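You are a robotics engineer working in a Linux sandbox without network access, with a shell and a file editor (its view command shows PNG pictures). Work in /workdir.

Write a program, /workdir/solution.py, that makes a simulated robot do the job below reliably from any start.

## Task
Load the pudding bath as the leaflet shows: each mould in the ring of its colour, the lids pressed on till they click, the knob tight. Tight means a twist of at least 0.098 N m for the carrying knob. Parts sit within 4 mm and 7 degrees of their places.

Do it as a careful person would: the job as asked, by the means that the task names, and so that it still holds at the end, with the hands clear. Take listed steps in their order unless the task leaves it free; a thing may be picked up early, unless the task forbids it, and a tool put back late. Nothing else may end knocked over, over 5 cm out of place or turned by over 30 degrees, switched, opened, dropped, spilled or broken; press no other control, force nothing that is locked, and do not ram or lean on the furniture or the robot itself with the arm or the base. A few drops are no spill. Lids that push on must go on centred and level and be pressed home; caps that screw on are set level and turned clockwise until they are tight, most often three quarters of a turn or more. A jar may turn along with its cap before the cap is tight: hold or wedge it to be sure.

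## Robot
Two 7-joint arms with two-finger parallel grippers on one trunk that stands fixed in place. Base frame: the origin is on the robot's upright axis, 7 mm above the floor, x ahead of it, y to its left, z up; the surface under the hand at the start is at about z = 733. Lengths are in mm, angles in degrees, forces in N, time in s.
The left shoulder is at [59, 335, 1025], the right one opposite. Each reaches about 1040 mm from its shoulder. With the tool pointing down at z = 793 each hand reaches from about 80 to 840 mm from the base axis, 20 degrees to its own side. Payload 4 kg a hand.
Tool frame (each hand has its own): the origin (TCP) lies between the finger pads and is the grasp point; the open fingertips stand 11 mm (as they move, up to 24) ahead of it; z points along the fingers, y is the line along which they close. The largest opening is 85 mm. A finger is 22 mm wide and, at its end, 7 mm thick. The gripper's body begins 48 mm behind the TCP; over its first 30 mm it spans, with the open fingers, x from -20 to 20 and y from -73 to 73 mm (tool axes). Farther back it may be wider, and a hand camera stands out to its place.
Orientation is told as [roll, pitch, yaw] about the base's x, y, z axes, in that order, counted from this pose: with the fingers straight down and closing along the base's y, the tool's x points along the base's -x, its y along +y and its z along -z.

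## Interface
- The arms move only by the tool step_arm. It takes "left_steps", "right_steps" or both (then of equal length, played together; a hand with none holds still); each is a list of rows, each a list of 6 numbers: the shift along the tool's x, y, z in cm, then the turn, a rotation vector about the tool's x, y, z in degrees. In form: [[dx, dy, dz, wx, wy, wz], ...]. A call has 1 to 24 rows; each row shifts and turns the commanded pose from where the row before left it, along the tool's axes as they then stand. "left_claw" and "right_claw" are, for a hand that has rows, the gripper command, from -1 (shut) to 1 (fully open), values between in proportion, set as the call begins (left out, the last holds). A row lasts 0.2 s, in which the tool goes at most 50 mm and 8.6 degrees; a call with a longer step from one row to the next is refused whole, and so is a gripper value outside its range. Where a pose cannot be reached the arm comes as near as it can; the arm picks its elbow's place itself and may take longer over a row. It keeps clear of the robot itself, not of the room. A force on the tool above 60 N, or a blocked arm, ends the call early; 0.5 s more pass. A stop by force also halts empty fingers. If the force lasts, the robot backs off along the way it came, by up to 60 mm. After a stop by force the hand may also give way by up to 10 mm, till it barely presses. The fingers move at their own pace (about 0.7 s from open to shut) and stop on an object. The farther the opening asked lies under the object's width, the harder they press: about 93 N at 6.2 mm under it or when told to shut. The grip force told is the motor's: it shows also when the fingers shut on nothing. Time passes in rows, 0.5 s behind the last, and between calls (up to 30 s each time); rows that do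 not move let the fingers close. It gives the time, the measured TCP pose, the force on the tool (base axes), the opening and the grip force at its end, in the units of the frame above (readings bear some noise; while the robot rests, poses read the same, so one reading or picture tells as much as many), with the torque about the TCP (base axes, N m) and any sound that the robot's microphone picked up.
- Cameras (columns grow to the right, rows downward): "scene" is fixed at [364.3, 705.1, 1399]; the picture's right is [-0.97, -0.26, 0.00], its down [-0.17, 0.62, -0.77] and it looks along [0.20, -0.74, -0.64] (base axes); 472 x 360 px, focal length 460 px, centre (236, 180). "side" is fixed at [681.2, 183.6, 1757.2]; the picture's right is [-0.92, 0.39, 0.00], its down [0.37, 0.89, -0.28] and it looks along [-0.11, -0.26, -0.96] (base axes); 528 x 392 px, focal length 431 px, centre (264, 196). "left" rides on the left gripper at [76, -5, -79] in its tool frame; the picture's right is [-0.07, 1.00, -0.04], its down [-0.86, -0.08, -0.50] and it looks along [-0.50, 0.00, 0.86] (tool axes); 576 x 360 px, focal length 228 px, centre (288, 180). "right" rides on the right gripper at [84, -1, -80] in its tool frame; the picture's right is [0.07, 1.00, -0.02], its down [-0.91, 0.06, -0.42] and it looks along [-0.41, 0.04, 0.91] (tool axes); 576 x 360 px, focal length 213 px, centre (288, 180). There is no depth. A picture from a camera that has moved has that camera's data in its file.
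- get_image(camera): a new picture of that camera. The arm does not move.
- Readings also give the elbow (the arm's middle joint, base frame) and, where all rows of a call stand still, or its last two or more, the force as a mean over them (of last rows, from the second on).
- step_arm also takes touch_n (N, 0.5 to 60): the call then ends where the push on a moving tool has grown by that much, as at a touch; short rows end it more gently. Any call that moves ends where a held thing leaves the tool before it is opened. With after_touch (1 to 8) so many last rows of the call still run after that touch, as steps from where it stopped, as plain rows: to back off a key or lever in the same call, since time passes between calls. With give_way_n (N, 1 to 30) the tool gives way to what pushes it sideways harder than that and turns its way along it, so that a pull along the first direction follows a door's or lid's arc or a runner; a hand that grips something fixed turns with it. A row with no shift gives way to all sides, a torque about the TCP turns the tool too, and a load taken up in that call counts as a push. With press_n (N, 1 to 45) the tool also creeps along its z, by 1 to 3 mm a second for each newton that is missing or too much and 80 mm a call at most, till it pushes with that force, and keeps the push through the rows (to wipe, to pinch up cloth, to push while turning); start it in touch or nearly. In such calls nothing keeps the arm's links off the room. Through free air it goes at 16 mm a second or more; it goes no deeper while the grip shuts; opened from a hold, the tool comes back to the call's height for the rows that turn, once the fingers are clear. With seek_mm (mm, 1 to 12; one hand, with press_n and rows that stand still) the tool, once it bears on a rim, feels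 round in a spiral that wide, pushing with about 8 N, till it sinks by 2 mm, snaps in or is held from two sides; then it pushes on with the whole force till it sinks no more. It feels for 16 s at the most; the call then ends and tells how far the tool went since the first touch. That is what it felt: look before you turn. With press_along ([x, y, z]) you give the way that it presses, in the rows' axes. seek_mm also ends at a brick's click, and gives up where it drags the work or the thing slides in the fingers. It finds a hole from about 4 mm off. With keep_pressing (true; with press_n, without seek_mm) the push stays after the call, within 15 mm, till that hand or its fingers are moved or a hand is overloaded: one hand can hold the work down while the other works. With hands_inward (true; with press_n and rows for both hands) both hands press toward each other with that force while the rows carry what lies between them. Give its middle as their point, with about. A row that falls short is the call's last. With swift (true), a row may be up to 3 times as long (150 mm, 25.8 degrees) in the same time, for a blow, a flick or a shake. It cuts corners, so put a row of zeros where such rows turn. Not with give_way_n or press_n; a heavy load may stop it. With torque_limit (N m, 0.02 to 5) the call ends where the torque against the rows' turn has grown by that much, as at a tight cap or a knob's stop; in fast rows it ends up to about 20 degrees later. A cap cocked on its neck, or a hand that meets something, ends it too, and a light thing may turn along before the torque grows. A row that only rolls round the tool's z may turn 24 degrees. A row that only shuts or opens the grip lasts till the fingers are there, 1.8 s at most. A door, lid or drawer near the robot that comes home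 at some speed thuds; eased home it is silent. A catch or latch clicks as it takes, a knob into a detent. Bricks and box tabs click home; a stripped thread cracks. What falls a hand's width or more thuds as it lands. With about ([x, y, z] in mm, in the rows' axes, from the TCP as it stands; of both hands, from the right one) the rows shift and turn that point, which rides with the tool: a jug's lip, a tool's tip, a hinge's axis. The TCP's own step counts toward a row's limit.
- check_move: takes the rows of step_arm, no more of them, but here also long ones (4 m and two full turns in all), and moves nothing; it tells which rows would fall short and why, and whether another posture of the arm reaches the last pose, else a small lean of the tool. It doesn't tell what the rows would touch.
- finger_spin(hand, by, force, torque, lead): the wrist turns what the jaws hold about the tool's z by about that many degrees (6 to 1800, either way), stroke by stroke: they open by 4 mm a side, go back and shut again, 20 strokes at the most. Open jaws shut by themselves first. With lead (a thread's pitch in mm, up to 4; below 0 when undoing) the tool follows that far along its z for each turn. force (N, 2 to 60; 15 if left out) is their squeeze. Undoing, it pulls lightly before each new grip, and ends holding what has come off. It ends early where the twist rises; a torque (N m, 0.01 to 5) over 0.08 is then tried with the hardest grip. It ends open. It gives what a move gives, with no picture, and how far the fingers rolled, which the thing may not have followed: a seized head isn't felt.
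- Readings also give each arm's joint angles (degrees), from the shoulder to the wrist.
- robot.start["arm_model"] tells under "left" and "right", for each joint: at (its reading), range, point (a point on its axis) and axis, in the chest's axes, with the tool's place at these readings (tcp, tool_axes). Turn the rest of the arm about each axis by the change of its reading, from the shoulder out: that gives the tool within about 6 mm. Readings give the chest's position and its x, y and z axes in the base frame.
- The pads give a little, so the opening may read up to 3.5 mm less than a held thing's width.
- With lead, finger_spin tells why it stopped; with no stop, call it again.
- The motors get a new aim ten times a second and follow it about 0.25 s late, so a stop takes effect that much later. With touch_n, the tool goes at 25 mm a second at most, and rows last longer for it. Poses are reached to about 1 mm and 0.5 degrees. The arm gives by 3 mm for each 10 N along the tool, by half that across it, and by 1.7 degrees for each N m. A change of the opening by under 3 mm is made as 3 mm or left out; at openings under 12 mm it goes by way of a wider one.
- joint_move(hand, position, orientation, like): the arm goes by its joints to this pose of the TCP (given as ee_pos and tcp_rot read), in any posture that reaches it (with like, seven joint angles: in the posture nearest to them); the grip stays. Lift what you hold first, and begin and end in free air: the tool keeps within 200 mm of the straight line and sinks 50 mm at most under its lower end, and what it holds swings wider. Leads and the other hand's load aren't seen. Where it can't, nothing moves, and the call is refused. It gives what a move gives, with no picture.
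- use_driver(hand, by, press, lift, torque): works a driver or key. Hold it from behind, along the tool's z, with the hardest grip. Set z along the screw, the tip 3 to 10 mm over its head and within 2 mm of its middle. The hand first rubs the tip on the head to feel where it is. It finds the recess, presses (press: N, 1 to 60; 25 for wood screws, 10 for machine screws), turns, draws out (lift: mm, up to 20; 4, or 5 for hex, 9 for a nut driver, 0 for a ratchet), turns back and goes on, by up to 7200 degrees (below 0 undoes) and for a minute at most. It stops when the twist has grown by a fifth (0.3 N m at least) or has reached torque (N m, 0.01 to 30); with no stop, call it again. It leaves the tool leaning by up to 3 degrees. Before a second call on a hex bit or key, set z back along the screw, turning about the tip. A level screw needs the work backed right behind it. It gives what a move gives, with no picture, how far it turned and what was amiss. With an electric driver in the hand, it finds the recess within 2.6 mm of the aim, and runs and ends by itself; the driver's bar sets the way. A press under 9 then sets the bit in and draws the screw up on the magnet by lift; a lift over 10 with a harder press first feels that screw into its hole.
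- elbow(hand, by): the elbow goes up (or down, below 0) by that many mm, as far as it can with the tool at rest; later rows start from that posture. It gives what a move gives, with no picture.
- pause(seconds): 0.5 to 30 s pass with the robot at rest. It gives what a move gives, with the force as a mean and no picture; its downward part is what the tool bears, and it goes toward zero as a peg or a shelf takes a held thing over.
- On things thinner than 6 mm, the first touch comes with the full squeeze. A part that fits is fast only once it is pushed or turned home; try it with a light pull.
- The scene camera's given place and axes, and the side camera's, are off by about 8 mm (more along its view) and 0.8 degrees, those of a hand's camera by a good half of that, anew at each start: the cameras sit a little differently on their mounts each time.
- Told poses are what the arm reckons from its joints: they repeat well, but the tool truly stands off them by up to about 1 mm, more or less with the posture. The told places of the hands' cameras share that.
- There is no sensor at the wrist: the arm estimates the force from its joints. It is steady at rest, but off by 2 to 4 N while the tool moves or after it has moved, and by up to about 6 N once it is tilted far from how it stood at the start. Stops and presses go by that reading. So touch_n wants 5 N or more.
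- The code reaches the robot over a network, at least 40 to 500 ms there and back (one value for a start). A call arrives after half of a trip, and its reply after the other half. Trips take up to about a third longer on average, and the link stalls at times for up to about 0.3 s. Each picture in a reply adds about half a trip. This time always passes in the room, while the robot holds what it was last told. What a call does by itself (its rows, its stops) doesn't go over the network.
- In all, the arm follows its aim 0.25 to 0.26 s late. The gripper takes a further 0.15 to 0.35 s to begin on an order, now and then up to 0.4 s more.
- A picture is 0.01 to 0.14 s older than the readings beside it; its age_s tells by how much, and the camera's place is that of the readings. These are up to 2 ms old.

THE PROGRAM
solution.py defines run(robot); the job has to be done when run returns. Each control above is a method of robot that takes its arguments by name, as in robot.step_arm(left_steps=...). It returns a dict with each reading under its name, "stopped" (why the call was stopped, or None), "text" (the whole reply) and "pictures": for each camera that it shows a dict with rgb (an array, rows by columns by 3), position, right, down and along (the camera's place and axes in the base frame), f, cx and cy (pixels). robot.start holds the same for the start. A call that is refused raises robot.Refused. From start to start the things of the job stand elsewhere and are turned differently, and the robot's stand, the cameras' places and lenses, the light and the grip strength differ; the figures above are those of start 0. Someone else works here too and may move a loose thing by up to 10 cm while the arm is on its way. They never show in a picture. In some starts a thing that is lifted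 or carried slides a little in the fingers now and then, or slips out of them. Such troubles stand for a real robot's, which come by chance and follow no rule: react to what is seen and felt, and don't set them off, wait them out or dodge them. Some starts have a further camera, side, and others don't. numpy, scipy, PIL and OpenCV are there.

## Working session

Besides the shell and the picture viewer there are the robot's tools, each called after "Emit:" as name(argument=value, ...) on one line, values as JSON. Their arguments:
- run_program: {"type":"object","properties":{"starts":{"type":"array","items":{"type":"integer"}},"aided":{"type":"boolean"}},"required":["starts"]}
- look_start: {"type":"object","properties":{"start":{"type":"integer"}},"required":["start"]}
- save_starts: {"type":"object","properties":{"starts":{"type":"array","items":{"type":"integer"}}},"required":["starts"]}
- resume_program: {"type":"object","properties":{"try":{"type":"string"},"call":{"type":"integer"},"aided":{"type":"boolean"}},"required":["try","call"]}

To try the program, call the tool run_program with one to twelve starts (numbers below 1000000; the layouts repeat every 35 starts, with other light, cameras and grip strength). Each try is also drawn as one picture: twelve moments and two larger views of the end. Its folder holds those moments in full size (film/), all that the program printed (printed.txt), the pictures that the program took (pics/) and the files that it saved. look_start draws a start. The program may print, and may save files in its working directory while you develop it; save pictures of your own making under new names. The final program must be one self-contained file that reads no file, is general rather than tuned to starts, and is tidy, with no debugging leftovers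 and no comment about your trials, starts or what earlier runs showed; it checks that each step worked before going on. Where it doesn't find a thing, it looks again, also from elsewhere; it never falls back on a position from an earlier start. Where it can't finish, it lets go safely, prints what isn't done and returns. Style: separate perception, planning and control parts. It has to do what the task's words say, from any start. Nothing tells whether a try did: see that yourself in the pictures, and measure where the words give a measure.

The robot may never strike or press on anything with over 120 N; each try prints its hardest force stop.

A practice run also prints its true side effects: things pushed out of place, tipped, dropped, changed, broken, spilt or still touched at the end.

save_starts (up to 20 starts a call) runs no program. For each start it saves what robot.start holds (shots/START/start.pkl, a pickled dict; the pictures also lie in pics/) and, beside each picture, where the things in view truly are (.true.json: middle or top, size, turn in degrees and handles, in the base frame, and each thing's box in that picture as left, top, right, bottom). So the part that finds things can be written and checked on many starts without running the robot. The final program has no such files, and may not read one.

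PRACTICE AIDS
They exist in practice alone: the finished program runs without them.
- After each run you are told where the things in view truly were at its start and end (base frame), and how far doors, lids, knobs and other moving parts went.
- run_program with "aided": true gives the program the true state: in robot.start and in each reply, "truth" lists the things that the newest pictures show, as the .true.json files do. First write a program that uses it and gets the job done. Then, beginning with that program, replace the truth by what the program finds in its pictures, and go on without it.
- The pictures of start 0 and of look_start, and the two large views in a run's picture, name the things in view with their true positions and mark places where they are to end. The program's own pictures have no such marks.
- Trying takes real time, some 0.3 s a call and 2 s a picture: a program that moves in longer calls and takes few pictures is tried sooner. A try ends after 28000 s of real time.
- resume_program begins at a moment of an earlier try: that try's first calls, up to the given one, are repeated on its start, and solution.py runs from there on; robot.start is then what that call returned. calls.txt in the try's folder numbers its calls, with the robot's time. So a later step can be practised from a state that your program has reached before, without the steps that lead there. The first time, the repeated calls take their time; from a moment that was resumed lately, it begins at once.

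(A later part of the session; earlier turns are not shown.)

View /workdir/dev/a.png

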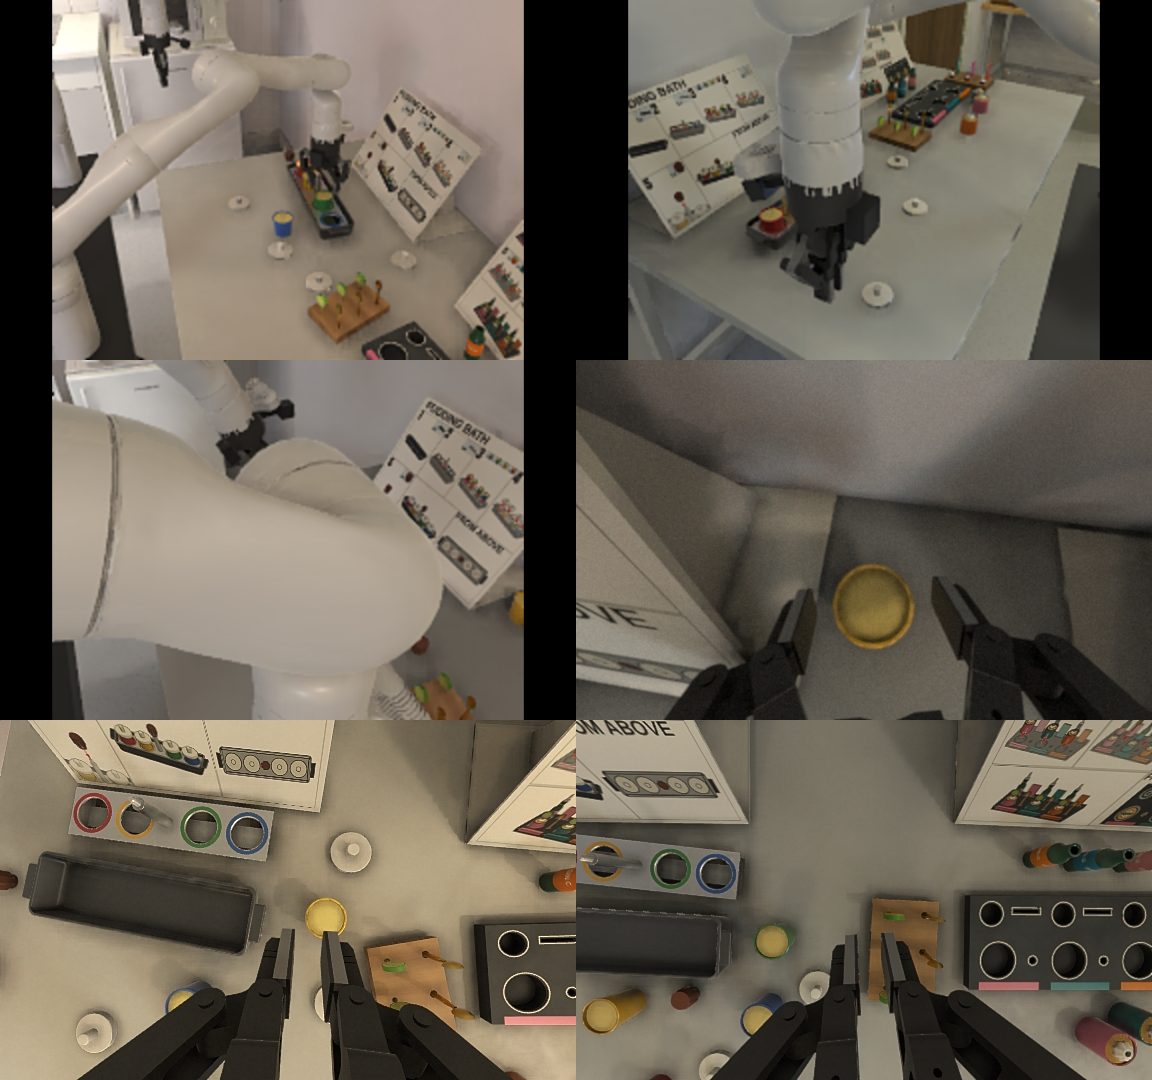

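```bash
cd /workdir/dev && cat build.sh && sh build.sh final && wc -l ../solution.py && python -m pyflakes ../solution.py; grep -n -i -E "debug|trial|start [0-9]|earlier|open\(|pickle|imwrite|truth" ../solution.py | head -20
```

```text
cd /workdir/dev
if [ "$1" = final ]; then cat p[1-5]_*.py > ../solution.py; else cat p[1-5]_*.py dbg.py ${1:-x_job.py} > ../solution.py; fi
python -c "import ast;exec(open('/workdir/solution.py').read().replace(\"open('log.txt','w')\",'None'))" && wc -l ../solution.py
1922 ../solution.py
1922 ../solution.py
499:        trial = moved(values)
500:        return np.concatenate([trace.misfit(trial) for trace in traces] + [0.05 * values])
511:    shifts, trials = Grid.about(np.zeros(2), reach, 1.5).points.reshape(-1, 1, 3), []
513:        trial, score = thing.moved(0.0, turn * UP), 0.0
514:        for model, ahead, edge_kind in edges(trial, view):
515:            sides = (view.sample(view.project(trial.at(model + step * np.cross(ahead, UP)) + shifts)) for step in (-1.8, 1.8))
516:            score = score + np.clip(np.nan_to_num(edge_kind(*sides)), -0.05, 0.2) @ ~view.hidden(trial.at(model), others)
517:        trials.append((score.max(), trial.moved(shifts[score.argmax(), 0])))
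518:    return max(trials, key=lambda trial: trial[0])[1]
532:    seen, agreement = max((fit(start, [view], freedom, others, (3.0, 2.0)) for start in starts), key=lambda trial: trial[1])
550:    trials = [fit(load.moved(-sunk * UP), [view], freedom, others, (6.0 if others else 3.0, 2.5, 1.2)) for sunk in (-4, 0, 4, 8)]
551:    seen, agreement = max(trials, key=lambda trial: trial[1] - 0.01 * np.linalg.norm(trial[0].foot - load.foot))
562:        trial = adopt(values)
564:        return np.concatenate([trace.misfit(trial) - values[11] for trace in traces] + [belief])
622:        trials = []
628:            trials.append((score.max(), Thing("pan", middles[score.argmax()] + table * UP, scale, axes)))
629:        score, guess = max(trials, key=lambda trial: trial[0], default=(0.0, None))
780:    _, best = max((fitted(start, (10.0, 6.0, 3.0)) for start in starts), key=lambda trial: trial[0])
783:    return max((fitted(start, (4.0, 2.5, 1.5)) for start in starts), key=lambda trial: trial[0])
798:    return [seen for _, seen in sorted(found, key=lambda trial: -trial[0])]
python3.13: No module named pyflakes
```

```bash
cd /workdir/dev && cat p5_job.py
```

```text
# ======================================================================================
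# Job
# ======================================================================================

TRIES = 8
TIGHT = 0.19  # N m; the twist that has to be felt: well over what is asked, since the arm only estimates it
TURNING_TWIST = 0.23  # N m; the twist at which a turn is ended, too little to turn the pan
HARDEST_PRESS = 48.0
SQUARE = 2.0  # how far a ring may be off its place in the pan


class Job:
    """The leaflet's steps. Each one raises Trouble unless it has seen, felt or heard that it worked."""

    def __init__(self, robot):
        self.link, self.scene = Link(robot), Scene()
        self.hands = {name: Hand(self.link, name, self.scene) for name in SIDE}
        self.hands["left"].other, self.hands["right"].other = self.hands["right"], self.hands["left"]
        self.surveys = 0
        self.finished = set()  # the lids that have clicked, the knob once tight, the rack once square

    # ---- Looking

    def ready(self, name):
        """That hand, with its camera calibrated and the scene's heights as it sees them."""
        hand, scene = self.hands[name], self.scene
        if not hand.eye.calibrated:
            views = [hand.look(pose) for pose in calibration_viewpoints(name, scene.rack, hand.pose.heading)]
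            rack = calibrate(hand.eye, scene.rack, views, scene.things(), sized=hand.other.eye.calibrated)
            scene.level(hand.eye.table)
            scene.move(scene.rack, rack)
            scene.rack.scale = rack.scale
        scene.level(hand.eye.table)
        return hand

    def nearer_hand(self, thing):
        return self.ready(min(SIDE, key=lambda name: apart(shoulder(name), thing.foot)))

    def measure(self, thing, view):
        """Notes where the view shows the thing. Returns how far that is from where it was expected."""
        things = self.scene.things()
        seen = measure(thing, view, things)
        if seen is None:
            if not any(other.on is thing for other in things):
                self.scene.lose(thing)
            raise Trouble(f"the {thing.name} is not where it should be")
        off = apart(seen.foot, thing.foot)
        self.scene.move(thing, seen)
        return off

    def look_at_bath(self):
        """Measures the pan, and the rack if that is in it."""
        pan, rack = self.scene.pan, self.scene.rack
        hand = self.nearer_hand(rack)
        view = hand.look(overview(hand.hand, pan))
        self.measure(pan, view)
        if rack.on is pan:
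            self.measure(rack, view)

    def find_bath(self, views):
        """Finds the empty rack and the pan. A rack that has been in the hand may lie askew, and hide the pan."""
        scene, rack = self.scene, find_rack(views, self.scene.table)
        true_views = [view for view in views if view.eye.calibrated]
        if true_views:
            guesses = [replace(guess, scale=scene.scale) for guess in (rack, scene.rack) if guess]
            rack = next(filter(None, (fit_rack(guess, true_views, scene.table) for guess in guesses)), None)
        if rack is None:
            raise Trouble("the rack is not to be seen")
        scene.rack = rack
        if not true_views:
            self.nearer_hand(rack)
        if not scene.rack_on_rim:
            scene.pan = find_pan(views, scene.table, scene.scale) or scene.pan
        if scene.pan is None:
            raise Trouble("the pan is not to be seen")

    def inspect(self, part, point):
        """Looks for a missing part about that point, from several sides. Returns whether it is there."""
        scene = self.scene
        for _ in range(2):
            hand = self.ready(min(SIDE, key=lambda name: abs(apart(shoulder(name), point) - 580)))
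            views = [hand.look(pose) for pose in inspection_viewpoints(hand.hand, np.append(point[:2], scene.table + 30))]
            found = find_fallen(part.moved(point - part.middle), views, scene.table, scene.things(), Grid.about(point, 130.0), 0.62)
            if not found:
                break
            if apart(found[0].middle, point) < 45:
                scene.regain(part, found[0])
                return True
            point = found[0].middle
        return False

    def survey(self):
        """Looks over the whole bench with both hands and finds what is on it."""
        scene = self.scene
        views = [hand.look(pose) for name, hand in self.hands.items()
                 for pose in survey_viewpoints(name, scene.table, self.surveys)]
        self.surveys += 1
        if not (scene.rack and scene.rack.on):
            self.find_bath(views)
        if not scene.rack_on_rim:
            self.look_at_bath()
        scene.take_stock(views)
        for part in list(scene.missing):
            guesses = find_fallen(part, views, scene.table, scene.things(), Grid(cell=3.0), 0.5)
            points = [guess.middle for guess in guesses if scene.clutter.distance_of(guess.middle) > 0]
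            any(self.inspect(part, point) for point in [*points[:3], part.middle])
        if not scene.missing:
            scene.clutter = Clutter(views, scene.table, scene.things())

    # ---- Handling

    def approach(self, part, goals):
        """Brings the best hand over the part, following the part if it has been moved.

        Returns the plan for the first of the goals that can be reached, and that goal.
        """
        scene = self.scene
        for _ in range(TRIES):
            plan, goal = first_transfer(scene, part, goals)
            hand = self.ready(plan.hand)
            hand.hover(part, plan.pick_heading, plan.tilt)
            view, expected = hand.look(), part.foot
            if part.on or part is scene.rack:
                shifts = {part: self.measure(part, view)}
            else:
                shifts = scene.refresh(view, expected)
            if part not in shifts:
                shifts = scene.refresh(hand.look(viewpoint(plan.hand, expected, plan.pick_heading, 20.0, 280.0, 0.0)), expected)
                if part not in shifts:
                    scene.lose(part)
                    break
                if shifts[part] < 8:
                    hand.hover(part, plan.pick_heading, plan.tilt)
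            if shifts[part] < 8 and max(shifts.values()) < 20:
                return plan, goal
        raise Trouble(f"the {part.name} is not where it was")

    def pick(self, part, goals):
        """Takes the part for the first of the goals that can be reached. Returns the hand, its plan and that goal."""
        plan, goal = self.approach(part, goals)
        hand = self.hands[plan.hand]
        hand.take(part, grasp_pose(part, plan.pick_heading, plan.tilt), width_of(part))
        return hand, plan, goal

    def fetch(self, name, base):
        """Takes such a part with a hand that can set it on the base, by way of the table's middle if need be."""
        scene = self.scene
        if not scene.loose(name):
            raise Trouble(f"no {name} is to be seen")
        part = min(scene.loose(name), key=lambda part: apart(part.foot, base.foot))
        for _ in range(2):
            hand, plan, goal = self.pick(part, [seated(part, base), *free_spots(scene, part)])
            if goal.on:
                return hand, plan
            hand.set_down(goal, plan.place_heading)
            hand.leave(goal)
        raise Trouble(f"no hand can bring the {part.name} to its place")

    def bring(self, name, base, slack):
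        """Fetches such a part and sets it on the base, where it may stop `slack` short of its seat."""
        scene = self.scene
        hand, plan = self.fetch(name, base)
        part = hand.load

        def look_at_seat():
            seat = np.append(seated(part, base).foot[:2], scene.rack.at(MOULD_TOP * UP)[2])
            return hand.look_down_on(seat, plan.place_heading, plan.tilt)

        for _ in range(3):
            self.measure(base, look_at_seat())
            if hand.set_down(seated(part, base), plan.place_heading) < slack:
                break
        else:
            raise Trouble(f"the {part.name} does not go onto the {base.name}")
        hand.leave(seated(part, base))
        if not any(sits(part, look(), scene.things()) for look in (hand.look, look_at_seat)):
            scene.lose(part)
            raise Trouble(f"the {part.name} does not sit on the {base.name}")
        return part

    def lower_rack(self, hand, plan, goal):
        """Sets the rack in the hand into the pan. Where it does not go in, the pan is sought anew."""
        pan = goal.on
        for _ in range(3):
            if hand.set_down(goal, plan.place_heading) < 8:
                hand.leave(goal)
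                return
            view = hand.look(overview(hand.hand, pan))
            view.blank_out(hand.load)
            self.measure(pan, view)
            goal = seated(goal, pan)
        raise Trouble("the rack does not go into the pan")

    def stand_up(self, part):
        """Brings a part that is astray to stand on the table; one that lies upside down takes more than one turn."""
        for _ in range(3):
            plan = plan_righting(self.scene, part)
            hand = self.ready(plan.hand)
            hand.go(plan.pick.shifted(55 * UP), plan.width + 16)
            hand.take(part, plan.pick, plan.width)
            hand.lay_down(plan.place)
            if not self.inspect(part, part.middle):
                break
            if not part.astray:
                return
        raise Trouble(f"the {part.name} did not come to stand")

    def nudge(self, lid, shift):
        """Takes a closed mould by its lid and draws it, with its end of the rack, along that shift."""
        place = lid.moved(shift)
        name, pose = plan_reach(self.scene, lid, lambda *angles: grasp_pose(lid, *angles), width_of(lid) + HOLDS["lid"].margin)
        hand = self.ready(name)
        hand.hover(lid, pose.heading, pose.tilt)
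        hand.take(lid, pose, width_of(lid))
        for _ in range(2):
            hand.follow([hand.pose.shifted((place.foot - lid.foot) * [1, 1, 0])])
        hand.leave(place.moved(-shift))

    # ---- Steps

    def seat_rack(self):
        """Sets the rack into the pan, with the red ring on the left if a hand can turn it so."""
        scene, rack, pan = self.scene, self.scene.rack, self.scene.pan
        for _ in range(2):
            goals = [replace(seated(rack, pan), axes=turned((pan.yaw % 180 - turn) * UP)) for turn in (180, 0)]
            if rack.on and (rack.yaw < 0 or not plan_transfer(scene, rack, goals[0])):
                break
            self.lower_rack(*self.pick(rack, goals))
        for name in SIDE:
            self.ready(name)
        self.look_at_bath()

    def seat_mould(self, colour):
        self.bring(f"{colour} mould", self.scene.rack, 5.0)

    def close_mould(self, mould):
        """Lays a lid on the mould, where it centres itself, and presses it till it clicks."""
        scene, clicks = self.scene, self.link.clicks()

        def clicked():
            return self.link.clicks() > clicks

        lid = scene.borne(mould, "lid") or self.bring("lid", mould, 9.0)
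        name, pose = plan_reach(scene, lid, lambda *angles: poke_pose(lid.at(LID_TOP * UP), *angles), 0.0)
        hand = self.ready(name)
        for _ in range(2):
            hand.poke(pose, (8, 4.5))
            hand.press(HARDEST_PRESS, pose.tcp[2] - 8, clicked)
            hand.follow([pose.shifted(20 * UP)], pace=0.4)
            if clicked():
                self.finished.add(lid)
                return
        scene.lose(lid)
        raise Trouble(f"the lid of the {mould.name} did not click")

    def set_knob(self):
        """The slack is wide, since a knob that the thread has caught would lift the rack if it were tried again."""
        self.bring("knob", self.scene.rack, 9.0)

    def tighten_knob(self):
        """Runs the knob down stroke by stroke in a light grip, until it is felt to be tight three times in a firm one."""
        scene = self.scene
        knob = scene.borne(scene.rack, "knob")
        name, tilt, first, last = plan_strokes(knob)
        hand, width = self.ready(name), width_of(knob)
        seat, middle, sink = scene.rack.at(POST_TOP * UP)[2], (first + last) / 2, THREAD_PITCH / 360
        hand.hover(knob, middle, tilt)
        self.measure(knob, hand.look())
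        hand.close_on(knob, grasp_pose(knob, middle, tilt), width)
        knob.foot = np.append(scene.pan.foot[:2], knob.foot[2])
        tight, thread_left = False, knob.foot[2] - seat
        while not tight and thread_left > -THREAD_LENGTH:
            hand.wind_back(knob, first)
            hand.set_gap(width - 3)
            pace, limit = (0.7, 2 * TURNING_TWIST) if thread_left > 2.5 * THREAD_PITCH else (0.15, TURNING_TWIST)
            stopped = hand.swing(knob, last, sink * (first - last), pace=pace, torque_limit=limit)
            thread_left -= sink * max(first - hand.pose.heading, 20.0)
            knob.foot[2] = seat + max(thread_left, 0.0)
            if stopped or thread_left < 0:
                hand.wind_back(knob, middle + 15)
                tight = all(hand.wring(TURNING_TWIST, 12) > TIGHT for _ in range(3))
        hand.let_go(knob)
        pose = poke_pose(scene.rack.at((POST_TOP + KNOB_TOP) * UP), middle, tilt)
        proud = hand.poke(pose, (THREAD_LENGTH + 4, -4))
        hand.follow([pose.shifted(20 * UP)], pace=0.4)
        if not tight or proud > THREAD_LENGTH / 2:
            raise Trouble("the knob has not come down tight")
        self.finished.add(knob)

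    def square_rack(self):
        """Checks the loaded bath, and draws the rack back to the pan's middle where the knob has turned it."""
        scene, rack, pan = self.scene, self.scene.rack, self.scene.pan
        for _ in range(6):
            self.look_at_bath()
            ideal = seated(rack, pan)
            shifts = {colour: (ideal.at([x, 0, 0]) - rack.at([x, 0, 0])) * [1, 1, 0] for colour, x in RING_AT.items()}
            colour = max(shifts, key=lambda colour: np.linalg.norm(shifts[colour]))
            if np.linalg.norm(shifts[colour]) < SQUARE:
                self.finished.add(rack)
                return
            self.nudge(scene.borne(scene.borne(rack, f"{colour} mould"), "lid"), shifts[colour])
        raise Trouble("the rack is not square in the pan")

    # ---- The whole

    def steps_left(self):
        """The steps that are not done, in the leaflet's order, each as (words, action)."""
        scene, rack = self.scene, self.scene.rack
        moulds, knob = {colour: scene.borne(rack, f"{colour} mould") for colour in RING_AT}, scene.borne(rack, "knob")
        steps = [("rack into the pan", self.seat_rack, rack and rack.on),
                 *((f"{colour} mould into its ring", partial(self.seat_mould, colour), mould) for colour, mould in moulds.items()),
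                 *((f"lid onto the {colour} mould", partial(self.close_mould, mould), scene.borne(mould, "lid") in self.finished)
                   for colour, mould in moulds.items()),
                 ("knob onto the post", self.set_knob, knob),
                 ("knob tight", self.tighten_knob, knob in self.finished),
                 ("rack square in the pan", self.square_rack, rack in self.finished)]
        return [(words, action) for words, action, done in steps if not done]

    def get_bearings(self):
        """Frees the hands, looks round anew and stands up what has fallen."""
        for action, hand in itertools.product((Hand.free, Hand.park), self.hands.values()):
            action(hand)
        self.survey()
        for part in sorted(self.scene.loose(), key=lambda part: -part.top):
            if part.astray:
                self.stand_up(part)

    def withdraw(self):
        for action, hand in itertools.product((Hand.free, Hand.park), self.hands.values()):
            try:
                action(hand)
            except Trouble as trouble:
                print(f"Mishap: {trouble}.")

    def run(self):
        mishaps, in_doubt = Counter(), True
        while (steps := self.steps_left()) and mishaps[steps[0][0]] < TRIES:
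            words, action = steps[0]
            try:
                (self.get_bearings if in_doubt else action)()
                in_doubt = False
            except Trouble as trouble:
                print(f"Mishap: {trouble}.")
                mishaps[words] += 1
                in_doubt = True
        self.withdraw()
        steps = self.steps_left()
        print("Not done: " + "; ".join(words for words, _ in steps) + "." if steps else "The pudding bath is loaded.")


def run(robot):
    Job(robot).run()
```

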